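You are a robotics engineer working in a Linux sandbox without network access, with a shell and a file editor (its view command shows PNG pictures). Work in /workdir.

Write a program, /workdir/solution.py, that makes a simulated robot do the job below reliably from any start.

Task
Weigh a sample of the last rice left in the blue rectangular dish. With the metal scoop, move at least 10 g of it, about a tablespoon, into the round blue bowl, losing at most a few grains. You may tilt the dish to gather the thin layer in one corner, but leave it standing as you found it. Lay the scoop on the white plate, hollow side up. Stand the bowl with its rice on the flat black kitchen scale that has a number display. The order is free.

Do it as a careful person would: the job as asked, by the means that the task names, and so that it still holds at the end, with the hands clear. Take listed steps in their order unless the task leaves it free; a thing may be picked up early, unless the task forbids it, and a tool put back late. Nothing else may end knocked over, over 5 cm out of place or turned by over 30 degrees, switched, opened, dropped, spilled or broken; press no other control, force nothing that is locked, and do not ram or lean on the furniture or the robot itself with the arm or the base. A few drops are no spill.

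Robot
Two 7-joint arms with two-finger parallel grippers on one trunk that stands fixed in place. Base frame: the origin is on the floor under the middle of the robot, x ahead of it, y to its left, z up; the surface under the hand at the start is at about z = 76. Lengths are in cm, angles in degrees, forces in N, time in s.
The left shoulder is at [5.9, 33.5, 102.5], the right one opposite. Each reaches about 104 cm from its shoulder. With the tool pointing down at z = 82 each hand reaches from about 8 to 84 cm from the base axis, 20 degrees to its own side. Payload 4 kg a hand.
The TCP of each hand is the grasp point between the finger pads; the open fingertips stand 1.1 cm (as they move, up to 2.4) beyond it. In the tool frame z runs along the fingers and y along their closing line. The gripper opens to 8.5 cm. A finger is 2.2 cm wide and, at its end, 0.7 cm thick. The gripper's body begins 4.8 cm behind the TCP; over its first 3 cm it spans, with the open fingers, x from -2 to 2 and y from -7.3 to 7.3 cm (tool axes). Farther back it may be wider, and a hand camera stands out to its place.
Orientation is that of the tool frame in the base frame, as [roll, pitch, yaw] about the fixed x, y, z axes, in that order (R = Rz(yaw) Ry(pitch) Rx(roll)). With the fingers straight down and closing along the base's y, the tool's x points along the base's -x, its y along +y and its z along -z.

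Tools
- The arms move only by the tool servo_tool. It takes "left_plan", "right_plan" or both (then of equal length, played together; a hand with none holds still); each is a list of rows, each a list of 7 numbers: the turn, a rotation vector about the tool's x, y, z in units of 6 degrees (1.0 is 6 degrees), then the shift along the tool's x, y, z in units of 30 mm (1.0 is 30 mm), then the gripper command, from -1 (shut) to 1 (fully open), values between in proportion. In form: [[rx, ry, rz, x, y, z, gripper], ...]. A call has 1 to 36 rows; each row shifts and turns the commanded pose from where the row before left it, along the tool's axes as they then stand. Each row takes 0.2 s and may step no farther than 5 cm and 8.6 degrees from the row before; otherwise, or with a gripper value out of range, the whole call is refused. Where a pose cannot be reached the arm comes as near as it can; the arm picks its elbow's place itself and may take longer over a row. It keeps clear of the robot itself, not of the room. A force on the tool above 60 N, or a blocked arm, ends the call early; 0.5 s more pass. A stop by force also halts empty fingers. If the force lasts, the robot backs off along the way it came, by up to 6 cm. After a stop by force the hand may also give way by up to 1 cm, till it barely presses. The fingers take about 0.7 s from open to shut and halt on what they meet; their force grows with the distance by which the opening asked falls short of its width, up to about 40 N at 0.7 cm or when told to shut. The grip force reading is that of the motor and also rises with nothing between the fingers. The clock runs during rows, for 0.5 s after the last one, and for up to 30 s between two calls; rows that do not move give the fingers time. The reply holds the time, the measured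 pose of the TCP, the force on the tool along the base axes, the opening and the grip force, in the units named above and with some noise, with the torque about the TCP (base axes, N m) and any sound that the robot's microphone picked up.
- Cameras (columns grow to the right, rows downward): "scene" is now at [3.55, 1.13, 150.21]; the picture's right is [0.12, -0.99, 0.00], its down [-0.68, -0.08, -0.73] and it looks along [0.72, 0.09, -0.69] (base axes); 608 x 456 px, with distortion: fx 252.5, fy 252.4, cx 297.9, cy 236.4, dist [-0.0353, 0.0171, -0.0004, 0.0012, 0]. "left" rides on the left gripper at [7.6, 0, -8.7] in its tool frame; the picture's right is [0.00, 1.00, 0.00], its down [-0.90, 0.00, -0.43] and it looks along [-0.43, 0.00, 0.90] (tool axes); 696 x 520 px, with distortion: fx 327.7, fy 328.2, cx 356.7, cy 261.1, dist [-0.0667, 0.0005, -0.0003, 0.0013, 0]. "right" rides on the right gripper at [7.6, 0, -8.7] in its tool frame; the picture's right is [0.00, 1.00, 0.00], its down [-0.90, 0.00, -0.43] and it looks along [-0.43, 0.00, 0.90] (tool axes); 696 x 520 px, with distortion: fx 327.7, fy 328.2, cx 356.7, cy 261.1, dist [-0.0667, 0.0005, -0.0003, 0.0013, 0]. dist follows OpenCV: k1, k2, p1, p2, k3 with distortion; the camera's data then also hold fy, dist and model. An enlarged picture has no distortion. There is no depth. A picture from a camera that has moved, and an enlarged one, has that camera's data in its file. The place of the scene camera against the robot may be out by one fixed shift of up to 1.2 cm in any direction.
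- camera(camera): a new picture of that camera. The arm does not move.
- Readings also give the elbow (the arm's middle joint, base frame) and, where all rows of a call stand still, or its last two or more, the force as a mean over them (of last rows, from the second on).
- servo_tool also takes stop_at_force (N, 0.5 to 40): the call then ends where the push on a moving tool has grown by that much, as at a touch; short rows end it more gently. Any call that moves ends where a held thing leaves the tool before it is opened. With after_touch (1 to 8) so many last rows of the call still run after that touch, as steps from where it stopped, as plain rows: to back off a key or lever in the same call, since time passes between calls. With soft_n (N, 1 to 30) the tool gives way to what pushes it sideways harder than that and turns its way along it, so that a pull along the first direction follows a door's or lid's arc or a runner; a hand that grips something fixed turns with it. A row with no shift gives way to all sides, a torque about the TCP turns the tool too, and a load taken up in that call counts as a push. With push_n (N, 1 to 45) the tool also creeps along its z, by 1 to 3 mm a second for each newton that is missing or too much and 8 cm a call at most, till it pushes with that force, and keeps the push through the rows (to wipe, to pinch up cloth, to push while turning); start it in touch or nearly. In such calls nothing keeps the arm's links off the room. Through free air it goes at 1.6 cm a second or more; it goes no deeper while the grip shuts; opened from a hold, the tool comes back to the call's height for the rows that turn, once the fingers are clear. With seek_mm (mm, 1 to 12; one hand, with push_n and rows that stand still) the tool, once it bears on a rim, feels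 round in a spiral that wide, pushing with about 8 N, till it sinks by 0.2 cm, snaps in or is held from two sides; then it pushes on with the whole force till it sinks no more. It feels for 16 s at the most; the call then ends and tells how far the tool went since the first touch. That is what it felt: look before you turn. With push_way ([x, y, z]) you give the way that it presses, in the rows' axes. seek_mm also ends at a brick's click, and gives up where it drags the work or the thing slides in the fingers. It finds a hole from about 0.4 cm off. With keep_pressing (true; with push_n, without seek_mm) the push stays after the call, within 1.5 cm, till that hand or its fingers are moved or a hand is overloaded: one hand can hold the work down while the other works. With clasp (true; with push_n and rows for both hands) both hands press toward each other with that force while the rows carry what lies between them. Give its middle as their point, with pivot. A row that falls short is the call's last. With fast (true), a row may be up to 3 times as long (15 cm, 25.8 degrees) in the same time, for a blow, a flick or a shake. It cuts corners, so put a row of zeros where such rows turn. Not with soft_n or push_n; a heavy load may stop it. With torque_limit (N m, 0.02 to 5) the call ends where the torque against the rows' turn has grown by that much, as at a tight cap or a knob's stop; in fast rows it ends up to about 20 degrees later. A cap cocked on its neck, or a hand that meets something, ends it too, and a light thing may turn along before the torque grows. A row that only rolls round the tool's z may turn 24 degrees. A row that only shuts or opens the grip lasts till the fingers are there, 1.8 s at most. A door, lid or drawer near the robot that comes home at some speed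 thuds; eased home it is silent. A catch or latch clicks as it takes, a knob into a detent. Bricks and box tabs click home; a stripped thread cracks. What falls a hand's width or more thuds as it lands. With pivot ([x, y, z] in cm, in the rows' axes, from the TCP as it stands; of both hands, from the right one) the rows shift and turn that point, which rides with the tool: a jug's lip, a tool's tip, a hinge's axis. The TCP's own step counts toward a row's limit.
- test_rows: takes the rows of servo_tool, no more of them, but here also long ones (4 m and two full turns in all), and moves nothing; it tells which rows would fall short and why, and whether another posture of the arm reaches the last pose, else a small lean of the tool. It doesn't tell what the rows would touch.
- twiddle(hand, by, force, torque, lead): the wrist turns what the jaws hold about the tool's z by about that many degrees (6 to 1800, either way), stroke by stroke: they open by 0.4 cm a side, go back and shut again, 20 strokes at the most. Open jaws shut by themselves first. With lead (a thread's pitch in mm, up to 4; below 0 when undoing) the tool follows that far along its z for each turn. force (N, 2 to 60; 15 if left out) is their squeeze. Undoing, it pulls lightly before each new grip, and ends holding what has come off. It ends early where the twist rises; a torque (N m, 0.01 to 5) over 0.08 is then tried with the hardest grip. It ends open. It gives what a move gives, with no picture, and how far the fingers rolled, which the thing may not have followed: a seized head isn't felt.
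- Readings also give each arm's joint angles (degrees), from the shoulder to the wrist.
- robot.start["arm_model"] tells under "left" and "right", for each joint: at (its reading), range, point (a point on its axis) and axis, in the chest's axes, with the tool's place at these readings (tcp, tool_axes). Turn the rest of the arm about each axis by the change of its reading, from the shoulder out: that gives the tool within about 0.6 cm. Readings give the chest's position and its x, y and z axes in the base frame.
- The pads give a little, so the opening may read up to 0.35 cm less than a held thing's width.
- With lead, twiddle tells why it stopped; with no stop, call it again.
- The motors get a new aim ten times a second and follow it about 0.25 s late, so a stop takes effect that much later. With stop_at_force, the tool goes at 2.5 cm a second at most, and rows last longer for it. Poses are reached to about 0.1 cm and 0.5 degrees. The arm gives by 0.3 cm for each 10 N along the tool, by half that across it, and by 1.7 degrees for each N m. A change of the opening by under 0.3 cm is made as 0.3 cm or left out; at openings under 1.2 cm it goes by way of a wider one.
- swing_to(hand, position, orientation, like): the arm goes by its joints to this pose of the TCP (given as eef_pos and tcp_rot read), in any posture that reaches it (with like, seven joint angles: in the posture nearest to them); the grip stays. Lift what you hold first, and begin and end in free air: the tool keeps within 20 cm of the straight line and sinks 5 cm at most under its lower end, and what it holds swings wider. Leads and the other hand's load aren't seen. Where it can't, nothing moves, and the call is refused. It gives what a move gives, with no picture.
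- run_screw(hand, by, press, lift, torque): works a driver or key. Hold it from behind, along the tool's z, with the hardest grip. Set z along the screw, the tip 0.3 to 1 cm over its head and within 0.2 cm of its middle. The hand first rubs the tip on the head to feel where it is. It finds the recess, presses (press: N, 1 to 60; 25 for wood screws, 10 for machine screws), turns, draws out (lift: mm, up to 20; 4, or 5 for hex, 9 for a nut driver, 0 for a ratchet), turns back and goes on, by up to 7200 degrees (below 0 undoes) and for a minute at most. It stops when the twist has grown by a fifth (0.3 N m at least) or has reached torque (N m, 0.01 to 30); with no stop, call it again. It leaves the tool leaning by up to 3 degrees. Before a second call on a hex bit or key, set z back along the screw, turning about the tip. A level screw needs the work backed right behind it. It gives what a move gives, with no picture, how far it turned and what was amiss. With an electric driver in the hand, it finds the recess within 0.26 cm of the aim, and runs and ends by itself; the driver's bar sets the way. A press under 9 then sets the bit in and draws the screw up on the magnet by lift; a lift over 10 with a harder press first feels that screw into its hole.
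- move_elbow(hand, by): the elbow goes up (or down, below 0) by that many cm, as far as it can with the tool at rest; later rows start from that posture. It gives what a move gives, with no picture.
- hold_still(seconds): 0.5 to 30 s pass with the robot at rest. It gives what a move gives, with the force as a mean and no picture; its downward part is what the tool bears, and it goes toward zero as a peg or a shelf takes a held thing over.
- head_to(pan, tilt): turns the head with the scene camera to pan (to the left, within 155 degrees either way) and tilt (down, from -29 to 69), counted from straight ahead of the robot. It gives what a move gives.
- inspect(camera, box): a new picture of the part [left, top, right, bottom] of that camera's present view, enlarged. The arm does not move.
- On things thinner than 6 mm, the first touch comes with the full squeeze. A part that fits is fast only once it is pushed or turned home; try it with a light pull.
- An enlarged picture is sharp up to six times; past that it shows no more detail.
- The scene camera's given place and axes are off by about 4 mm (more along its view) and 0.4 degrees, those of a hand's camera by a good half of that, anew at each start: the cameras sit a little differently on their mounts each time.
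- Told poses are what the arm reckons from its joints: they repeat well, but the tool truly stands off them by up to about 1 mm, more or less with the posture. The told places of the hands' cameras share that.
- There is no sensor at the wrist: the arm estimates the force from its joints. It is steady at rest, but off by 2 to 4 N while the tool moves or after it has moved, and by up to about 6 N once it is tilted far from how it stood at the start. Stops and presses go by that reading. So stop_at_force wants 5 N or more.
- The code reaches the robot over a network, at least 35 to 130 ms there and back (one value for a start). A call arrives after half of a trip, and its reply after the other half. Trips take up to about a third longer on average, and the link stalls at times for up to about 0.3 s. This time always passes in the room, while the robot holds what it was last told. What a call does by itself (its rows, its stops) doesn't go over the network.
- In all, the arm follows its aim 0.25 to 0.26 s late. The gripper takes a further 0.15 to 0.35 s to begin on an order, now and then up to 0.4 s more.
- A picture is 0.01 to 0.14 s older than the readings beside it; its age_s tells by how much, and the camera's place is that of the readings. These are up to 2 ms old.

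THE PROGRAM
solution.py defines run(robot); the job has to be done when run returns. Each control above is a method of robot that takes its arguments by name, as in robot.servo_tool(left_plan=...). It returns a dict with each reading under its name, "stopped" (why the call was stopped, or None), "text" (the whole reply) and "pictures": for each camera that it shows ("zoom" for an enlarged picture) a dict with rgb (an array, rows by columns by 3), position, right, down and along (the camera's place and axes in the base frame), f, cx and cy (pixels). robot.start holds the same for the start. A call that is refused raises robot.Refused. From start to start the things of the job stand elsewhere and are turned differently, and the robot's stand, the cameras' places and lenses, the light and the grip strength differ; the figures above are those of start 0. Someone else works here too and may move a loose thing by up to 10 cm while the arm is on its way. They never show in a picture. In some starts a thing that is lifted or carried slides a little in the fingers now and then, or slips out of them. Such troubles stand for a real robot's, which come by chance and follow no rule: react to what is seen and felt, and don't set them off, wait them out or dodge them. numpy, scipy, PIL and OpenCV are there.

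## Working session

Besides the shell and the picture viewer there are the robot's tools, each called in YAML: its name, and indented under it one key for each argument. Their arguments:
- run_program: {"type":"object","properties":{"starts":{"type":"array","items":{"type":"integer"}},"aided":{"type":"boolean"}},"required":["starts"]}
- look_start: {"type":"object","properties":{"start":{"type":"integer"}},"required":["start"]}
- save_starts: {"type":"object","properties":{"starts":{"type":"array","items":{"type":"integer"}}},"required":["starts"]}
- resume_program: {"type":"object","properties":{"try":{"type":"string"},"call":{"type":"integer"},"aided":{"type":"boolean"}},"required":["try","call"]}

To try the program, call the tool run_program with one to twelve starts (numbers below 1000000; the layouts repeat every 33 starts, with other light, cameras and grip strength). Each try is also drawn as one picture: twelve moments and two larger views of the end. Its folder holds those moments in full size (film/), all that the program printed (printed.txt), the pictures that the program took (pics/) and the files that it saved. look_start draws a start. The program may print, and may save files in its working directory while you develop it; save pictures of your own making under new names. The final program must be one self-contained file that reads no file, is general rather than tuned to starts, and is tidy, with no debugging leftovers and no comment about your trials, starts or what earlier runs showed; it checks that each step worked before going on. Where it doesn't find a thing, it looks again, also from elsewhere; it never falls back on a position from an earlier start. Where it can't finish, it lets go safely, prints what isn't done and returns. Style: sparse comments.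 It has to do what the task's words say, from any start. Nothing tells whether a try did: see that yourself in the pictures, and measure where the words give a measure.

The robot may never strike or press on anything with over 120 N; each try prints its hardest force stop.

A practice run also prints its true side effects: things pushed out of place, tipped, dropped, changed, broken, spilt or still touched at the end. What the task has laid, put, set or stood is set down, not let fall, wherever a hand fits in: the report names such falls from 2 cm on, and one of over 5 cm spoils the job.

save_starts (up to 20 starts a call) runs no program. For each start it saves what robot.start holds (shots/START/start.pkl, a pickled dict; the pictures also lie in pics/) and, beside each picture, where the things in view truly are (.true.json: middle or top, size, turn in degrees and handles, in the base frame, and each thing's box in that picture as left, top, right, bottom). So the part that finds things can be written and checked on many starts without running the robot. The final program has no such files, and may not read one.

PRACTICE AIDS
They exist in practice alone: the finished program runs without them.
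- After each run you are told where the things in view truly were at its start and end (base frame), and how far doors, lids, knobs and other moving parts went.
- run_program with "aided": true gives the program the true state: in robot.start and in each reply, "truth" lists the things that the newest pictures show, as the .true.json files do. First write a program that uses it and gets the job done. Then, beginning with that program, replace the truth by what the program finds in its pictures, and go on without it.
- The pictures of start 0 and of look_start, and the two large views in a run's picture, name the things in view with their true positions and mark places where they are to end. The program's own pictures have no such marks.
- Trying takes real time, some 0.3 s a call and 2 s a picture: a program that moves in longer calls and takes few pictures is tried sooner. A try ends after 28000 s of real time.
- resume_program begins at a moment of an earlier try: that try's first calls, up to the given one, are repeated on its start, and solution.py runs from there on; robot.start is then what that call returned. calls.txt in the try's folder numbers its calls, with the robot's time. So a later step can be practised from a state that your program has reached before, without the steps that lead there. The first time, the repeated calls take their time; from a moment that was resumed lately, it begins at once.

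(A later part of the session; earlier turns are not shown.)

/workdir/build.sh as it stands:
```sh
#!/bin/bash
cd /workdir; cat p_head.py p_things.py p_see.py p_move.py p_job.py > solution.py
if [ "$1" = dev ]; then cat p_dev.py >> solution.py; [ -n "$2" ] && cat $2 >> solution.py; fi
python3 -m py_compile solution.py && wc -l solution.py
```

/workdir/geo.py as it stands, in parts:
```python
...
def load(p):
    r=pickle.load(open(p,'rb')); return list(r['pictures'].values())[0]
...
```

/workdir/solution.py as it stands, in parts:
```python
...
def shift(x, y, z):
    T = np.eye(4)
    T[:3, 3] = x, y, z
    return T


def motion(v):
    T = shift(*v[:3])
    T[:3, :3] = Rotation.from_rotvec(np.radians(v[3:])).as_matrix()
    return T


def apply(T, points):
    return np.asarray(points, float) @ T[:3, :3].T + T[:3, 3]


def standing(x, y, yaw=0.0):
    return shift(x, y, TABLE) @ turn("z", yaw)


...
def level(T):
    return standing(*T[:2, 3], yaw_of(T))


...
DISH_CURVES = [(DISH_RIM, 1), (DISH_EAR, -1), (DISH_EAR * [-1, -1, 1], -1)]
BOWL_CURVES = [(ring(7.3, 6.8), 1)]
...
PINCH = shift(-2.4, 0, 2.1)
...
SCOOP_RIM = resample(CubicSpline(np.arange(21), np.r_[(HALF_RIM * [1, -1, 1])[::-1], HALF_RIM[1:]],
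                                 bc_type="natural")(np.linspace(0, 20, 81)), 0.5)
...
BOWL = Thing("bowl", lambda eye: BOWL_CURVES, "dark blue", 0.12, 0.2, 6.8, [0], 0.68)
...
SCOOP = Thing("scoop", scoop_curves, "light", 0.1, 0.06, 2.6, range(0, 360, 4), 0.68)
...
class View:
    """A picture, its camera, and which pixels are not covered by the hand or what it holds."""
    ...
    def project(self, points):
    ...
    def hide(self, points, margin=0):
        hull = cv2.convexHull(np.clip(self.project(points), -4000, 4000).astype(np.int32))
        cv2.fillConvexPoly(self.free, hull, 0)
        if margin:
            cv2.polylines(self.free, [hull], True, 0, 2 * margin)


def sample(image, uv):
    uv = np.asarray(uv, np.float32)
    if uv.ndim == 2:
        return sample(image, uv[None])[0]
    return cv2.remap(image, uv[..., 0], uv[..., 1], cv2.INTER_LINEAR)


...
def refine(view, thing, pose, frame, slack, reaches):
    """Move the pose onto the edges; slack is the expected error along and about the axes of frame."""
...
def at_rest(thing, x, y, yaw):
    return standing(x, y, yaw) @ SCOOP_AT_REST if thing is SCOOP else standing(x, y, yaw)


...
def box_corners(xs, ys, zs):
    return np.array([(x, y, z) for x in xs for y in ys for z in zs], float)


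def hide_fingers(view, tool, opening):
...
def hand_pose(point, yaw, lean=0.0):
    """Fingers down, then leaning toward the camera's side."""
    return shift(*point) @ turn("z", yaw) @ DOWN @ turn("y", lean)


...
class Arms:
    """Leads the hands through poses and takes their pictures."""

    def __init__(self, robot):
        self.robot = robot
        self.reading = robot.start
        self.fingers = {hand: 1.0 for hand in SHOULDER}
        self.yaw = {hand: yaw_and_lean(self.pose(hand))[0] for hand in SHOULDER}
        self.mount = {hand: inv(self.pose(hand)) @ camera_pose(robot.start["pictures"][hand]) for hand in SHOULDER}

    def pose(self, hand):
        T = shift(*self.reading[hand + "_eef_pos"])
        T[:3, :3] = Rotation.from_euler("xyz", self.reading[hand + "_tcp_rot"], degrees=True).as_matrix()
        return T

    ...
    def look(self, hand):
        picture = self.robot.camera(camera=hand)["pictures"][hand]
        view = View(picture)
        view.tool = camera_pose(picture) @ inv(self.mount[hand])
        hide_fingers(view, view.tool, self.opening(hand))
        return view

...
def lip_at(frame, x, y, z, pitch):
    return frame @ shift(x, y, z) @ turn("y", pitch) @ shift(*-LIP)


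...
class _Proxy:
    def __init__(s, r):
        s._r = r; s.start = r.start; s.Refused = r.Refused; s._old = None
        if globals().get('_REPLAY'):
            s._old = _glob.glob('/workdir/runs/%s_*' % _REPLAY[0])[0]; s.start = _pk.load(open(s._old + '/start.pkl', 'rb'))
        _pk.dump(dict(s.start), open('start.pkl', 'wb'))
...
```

View /workdir/v/a.png

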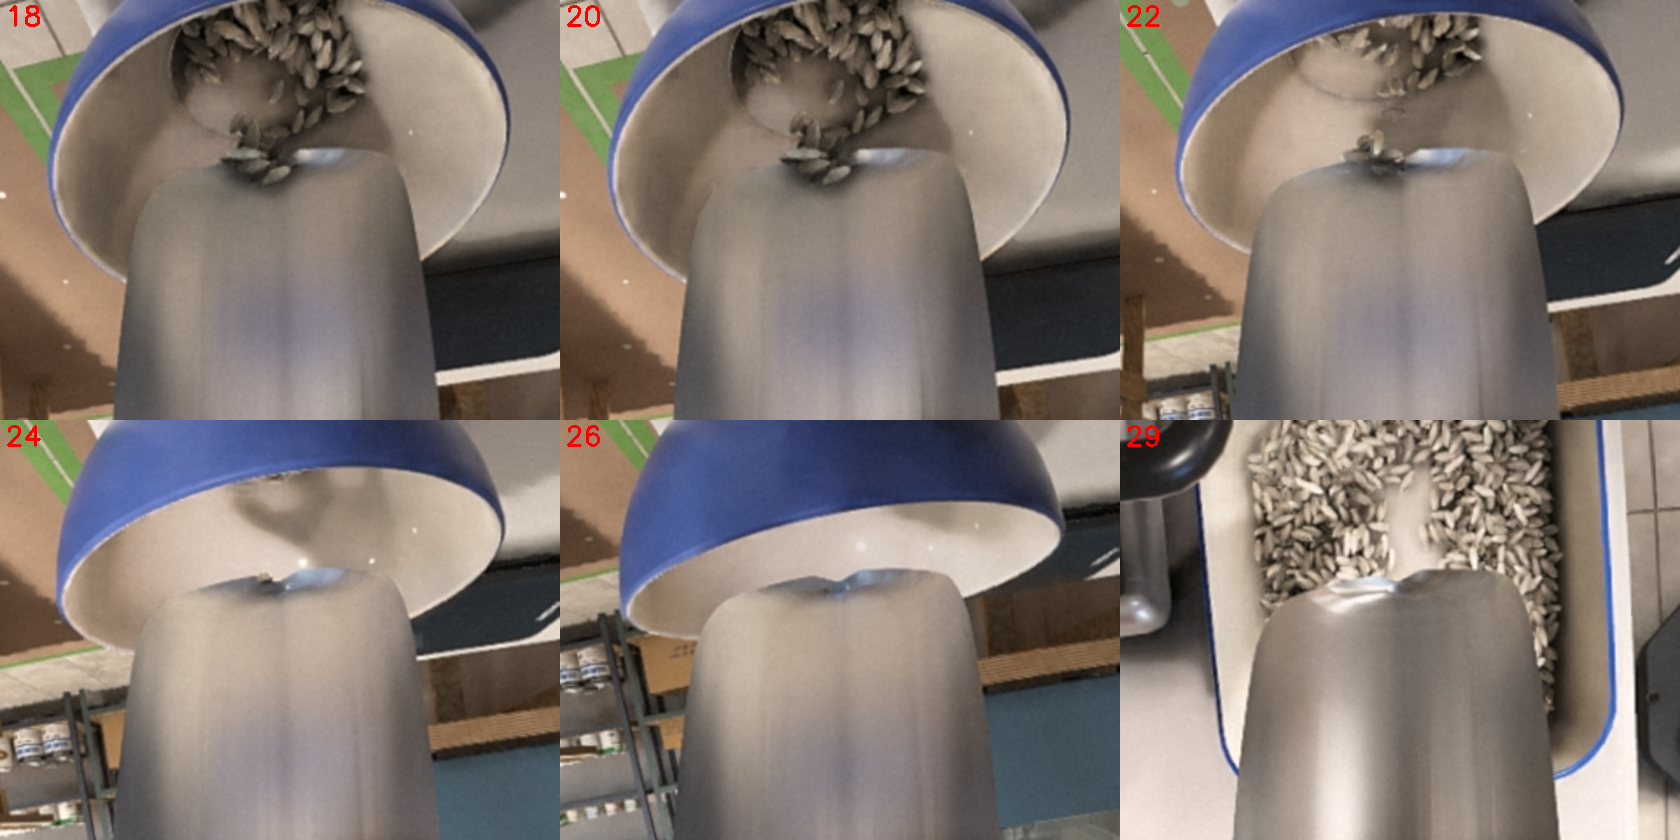

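```bash
cd /workdir && ./build.sh && cat > t3.py <<'E'
import pickle,glob
from solution import *
np.set_printoptions(precision=2,suppress=True)
R='/workdir/runs/012_start7/'
st=pickle.load(open(R+'start.pkl','rb'))
class Rb: start=st
A=Arms(Rb); pic=dict(st['pictures']['left'])
scoop=at_rest(SCOOP,57.5,21.3,0)
tool=hand_pose((scoop@PINCH)[:3,3],180,52)@shift(0,0,-0.8); grip=inv(tool)@level(scoop)
dish=standing(59,2,-90)
ims=[]
for x,y,z,p in [(-3,-.5,13,35),(-6,-.5,13,25),(-3,-.5,13,20),(0,-0.5,13,15),(-8,-.5,13,15),(-3,-.5,16,25),(3,0,13,25),(5,0,13,30),(6,0,13,20)]:
    S=lip_at(dish,x,y,z,p); T=S@inv(grip); C=T@A.mount['left']
    pic.update(position=C[:3,3],right=C[:3,0],down=C[:3,1],along=C[:3,2])
    v=View(pic); hide_fingers(v,T,2.05)
    v.hide(apply(S, np.vstack([SCOOP_RIM, box_corners((0, 14), (-2.6, 2.6), (0, 2))])), 6)
    v.hide(apply(S, box_corners((-8.7, 0), (-1.2, 1.2), [2.3])), 6)
    im=np.dstack([v.free*200]*3).astype(np.uint8)
    pts=np.vstack([c for c,_ in DISH_CURVES]); uv=v.project(apply(dish,pts))
    for u in uv: cv2.circle(im,(int(u[0]),int(u[1])),3,(255,0,0),-1)
    cv2.putText(im,'%s seen %.2f'%((x,y,z,p),(sample(v.free,uv)>.99).mean()),(5,500),0,1,(0,255,0),2); ims.append(cv2.resize(im,None,fx=.6,fy=.6))
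cv2.imwrite('v/a.png',np.vstack([np.hstack(ims[i:i+3]) for i in (0,3,6)]))
E
python3 t3.py
```

```text
902 solution.py
```

View /workdir/v/a.png

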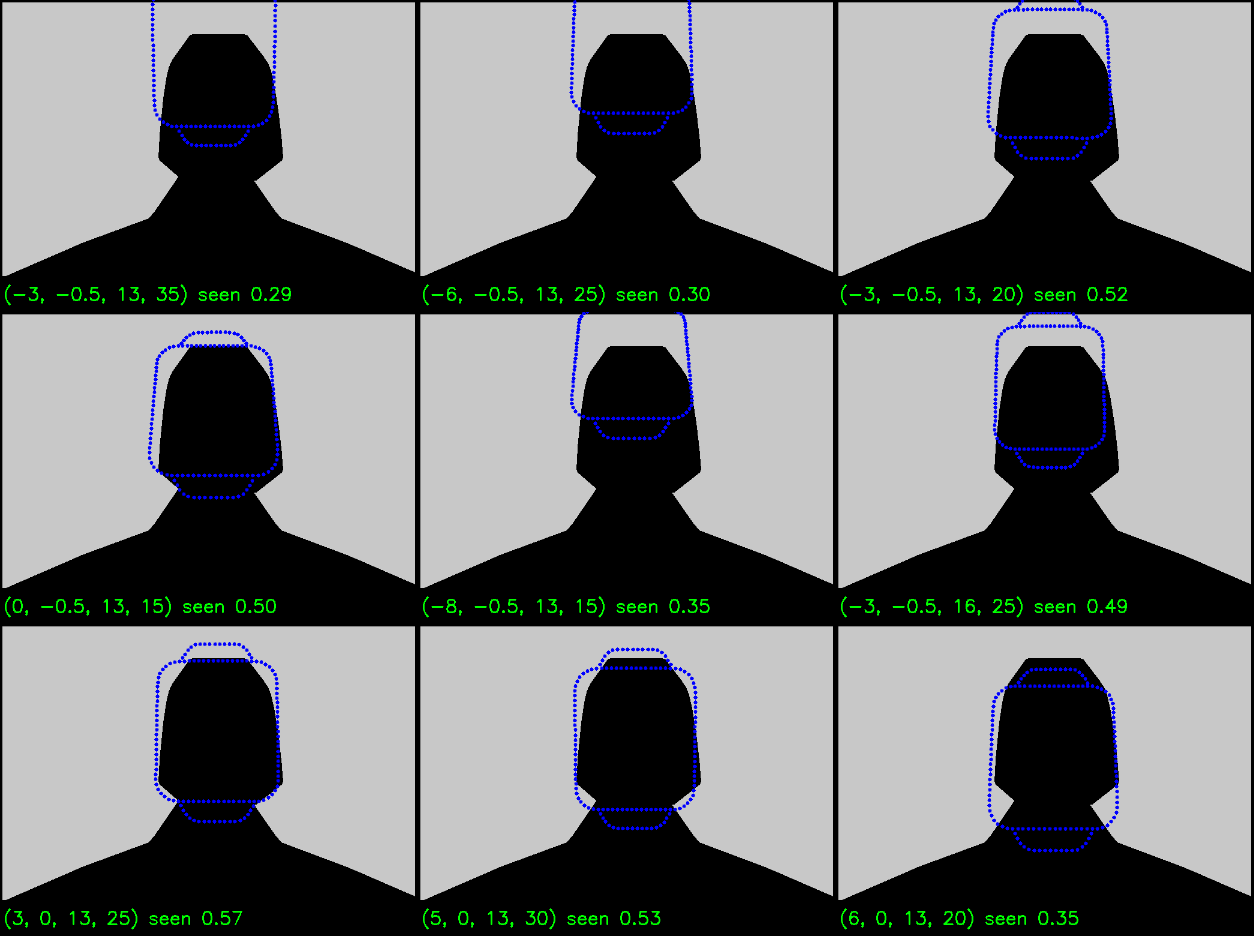

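```bash
cd /workdir && cat > t4.py <<'E'
import pickle,glob
from solution import *
np.set_printoptions(precision=2,suppress=True)
R='/workdir/runs/012_start7/'
st=pickle.load(open(R+'start.pkl','rb'))
class Rb:
    start=st
    def camera(camera): return pickle.load(open(R+'c%03d.pkl'%N,'rb'))
A=Arms(Rb); N=49
A.reading=pickle.load(open(R+'s046.pkl','rb')); hold=inv(standing(52.69,-27.44))@A.pose('right')
A.reading=pickle.load(open(R+'s048.pkl','rb')); v=A.look('right')
print([t for t in Rb.camera(0)['truth'] if 'bowl' in t['name']] if isinstance(Rb.camera(0)['truth'],list) else [t for t in Rb.camera(0)['truth']['things'] if 'bowl' in t['name']])
E=v.tool@inv(hold); print('exp',apply(E,(0,0,3.4)),E[:3,2])
rim=shift(-7.1,0,5.7)
for sag in (0,8,16,24):
  for dz in (0,-1):
    P=E@rim@motion([0,0,dz,0,sag,0])@inv(rim)
    f=refine(v,BOWL,P,P@rim,[0.3,0.7,0.7,5,6,0],(30,20,12,8,5,3)); print(sag,dz,round(f.score,2),round(f.seen,2),apply(f.pose,(0,0,3.4)),np.degrees(f.pose[:2,2]))
im=v.rgb.copy(); im[v.free<1]//=2
for u in v.project(apply(f.pose,BOWL_CURVES[0][0])): cv2.circle(im,(int(u[0]),int(u[1])),1,(255,0,0),-1)
cv2.imwrite('v/a.png',im[...,::-1])
E
python3 t4.py
```

```text
[{'name': 'cereal bowl', 'centre': [67.3, -45.6, 84.3], 'size': [15.0, 14.8, 6.8], 'yaw': 176.0, 'tilt': 5, 'foot_top_z': [80.2, 88.4]}]
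exp [ 67.09 -45.61  84.29] [-0.11  0.    0.99]
0 0 0.81 0.58 [ 67.23 -45.7   84.57] [-5.01  0.06]
0 -1 0.69 0.62 [ 67.14 -45.5   84.14] [-10.82  -0.66]
8 0 0.81 0.58 [ 67.21 -45.7   84.58] [-4.92  0.08]
8 -1 0.23 0.65 [ 66.84 -45.26  81.66] [ 1.59 -8.24]
16 0 0.18 0.62 [ 65.88 -45.48  81.49] [17.57 -6.24]
16 -1 0.24 0.65 [ 66.42 -45.87  80.94] [ 7.78 -5.08]
24 0 0.27 0.61 [ 65.36 -46.36  81.15] [25.57 -0.11]
24 -1 0.33 0.63 [ 65.29 -45.77  79.15] [ 19.53 -11.17]
```

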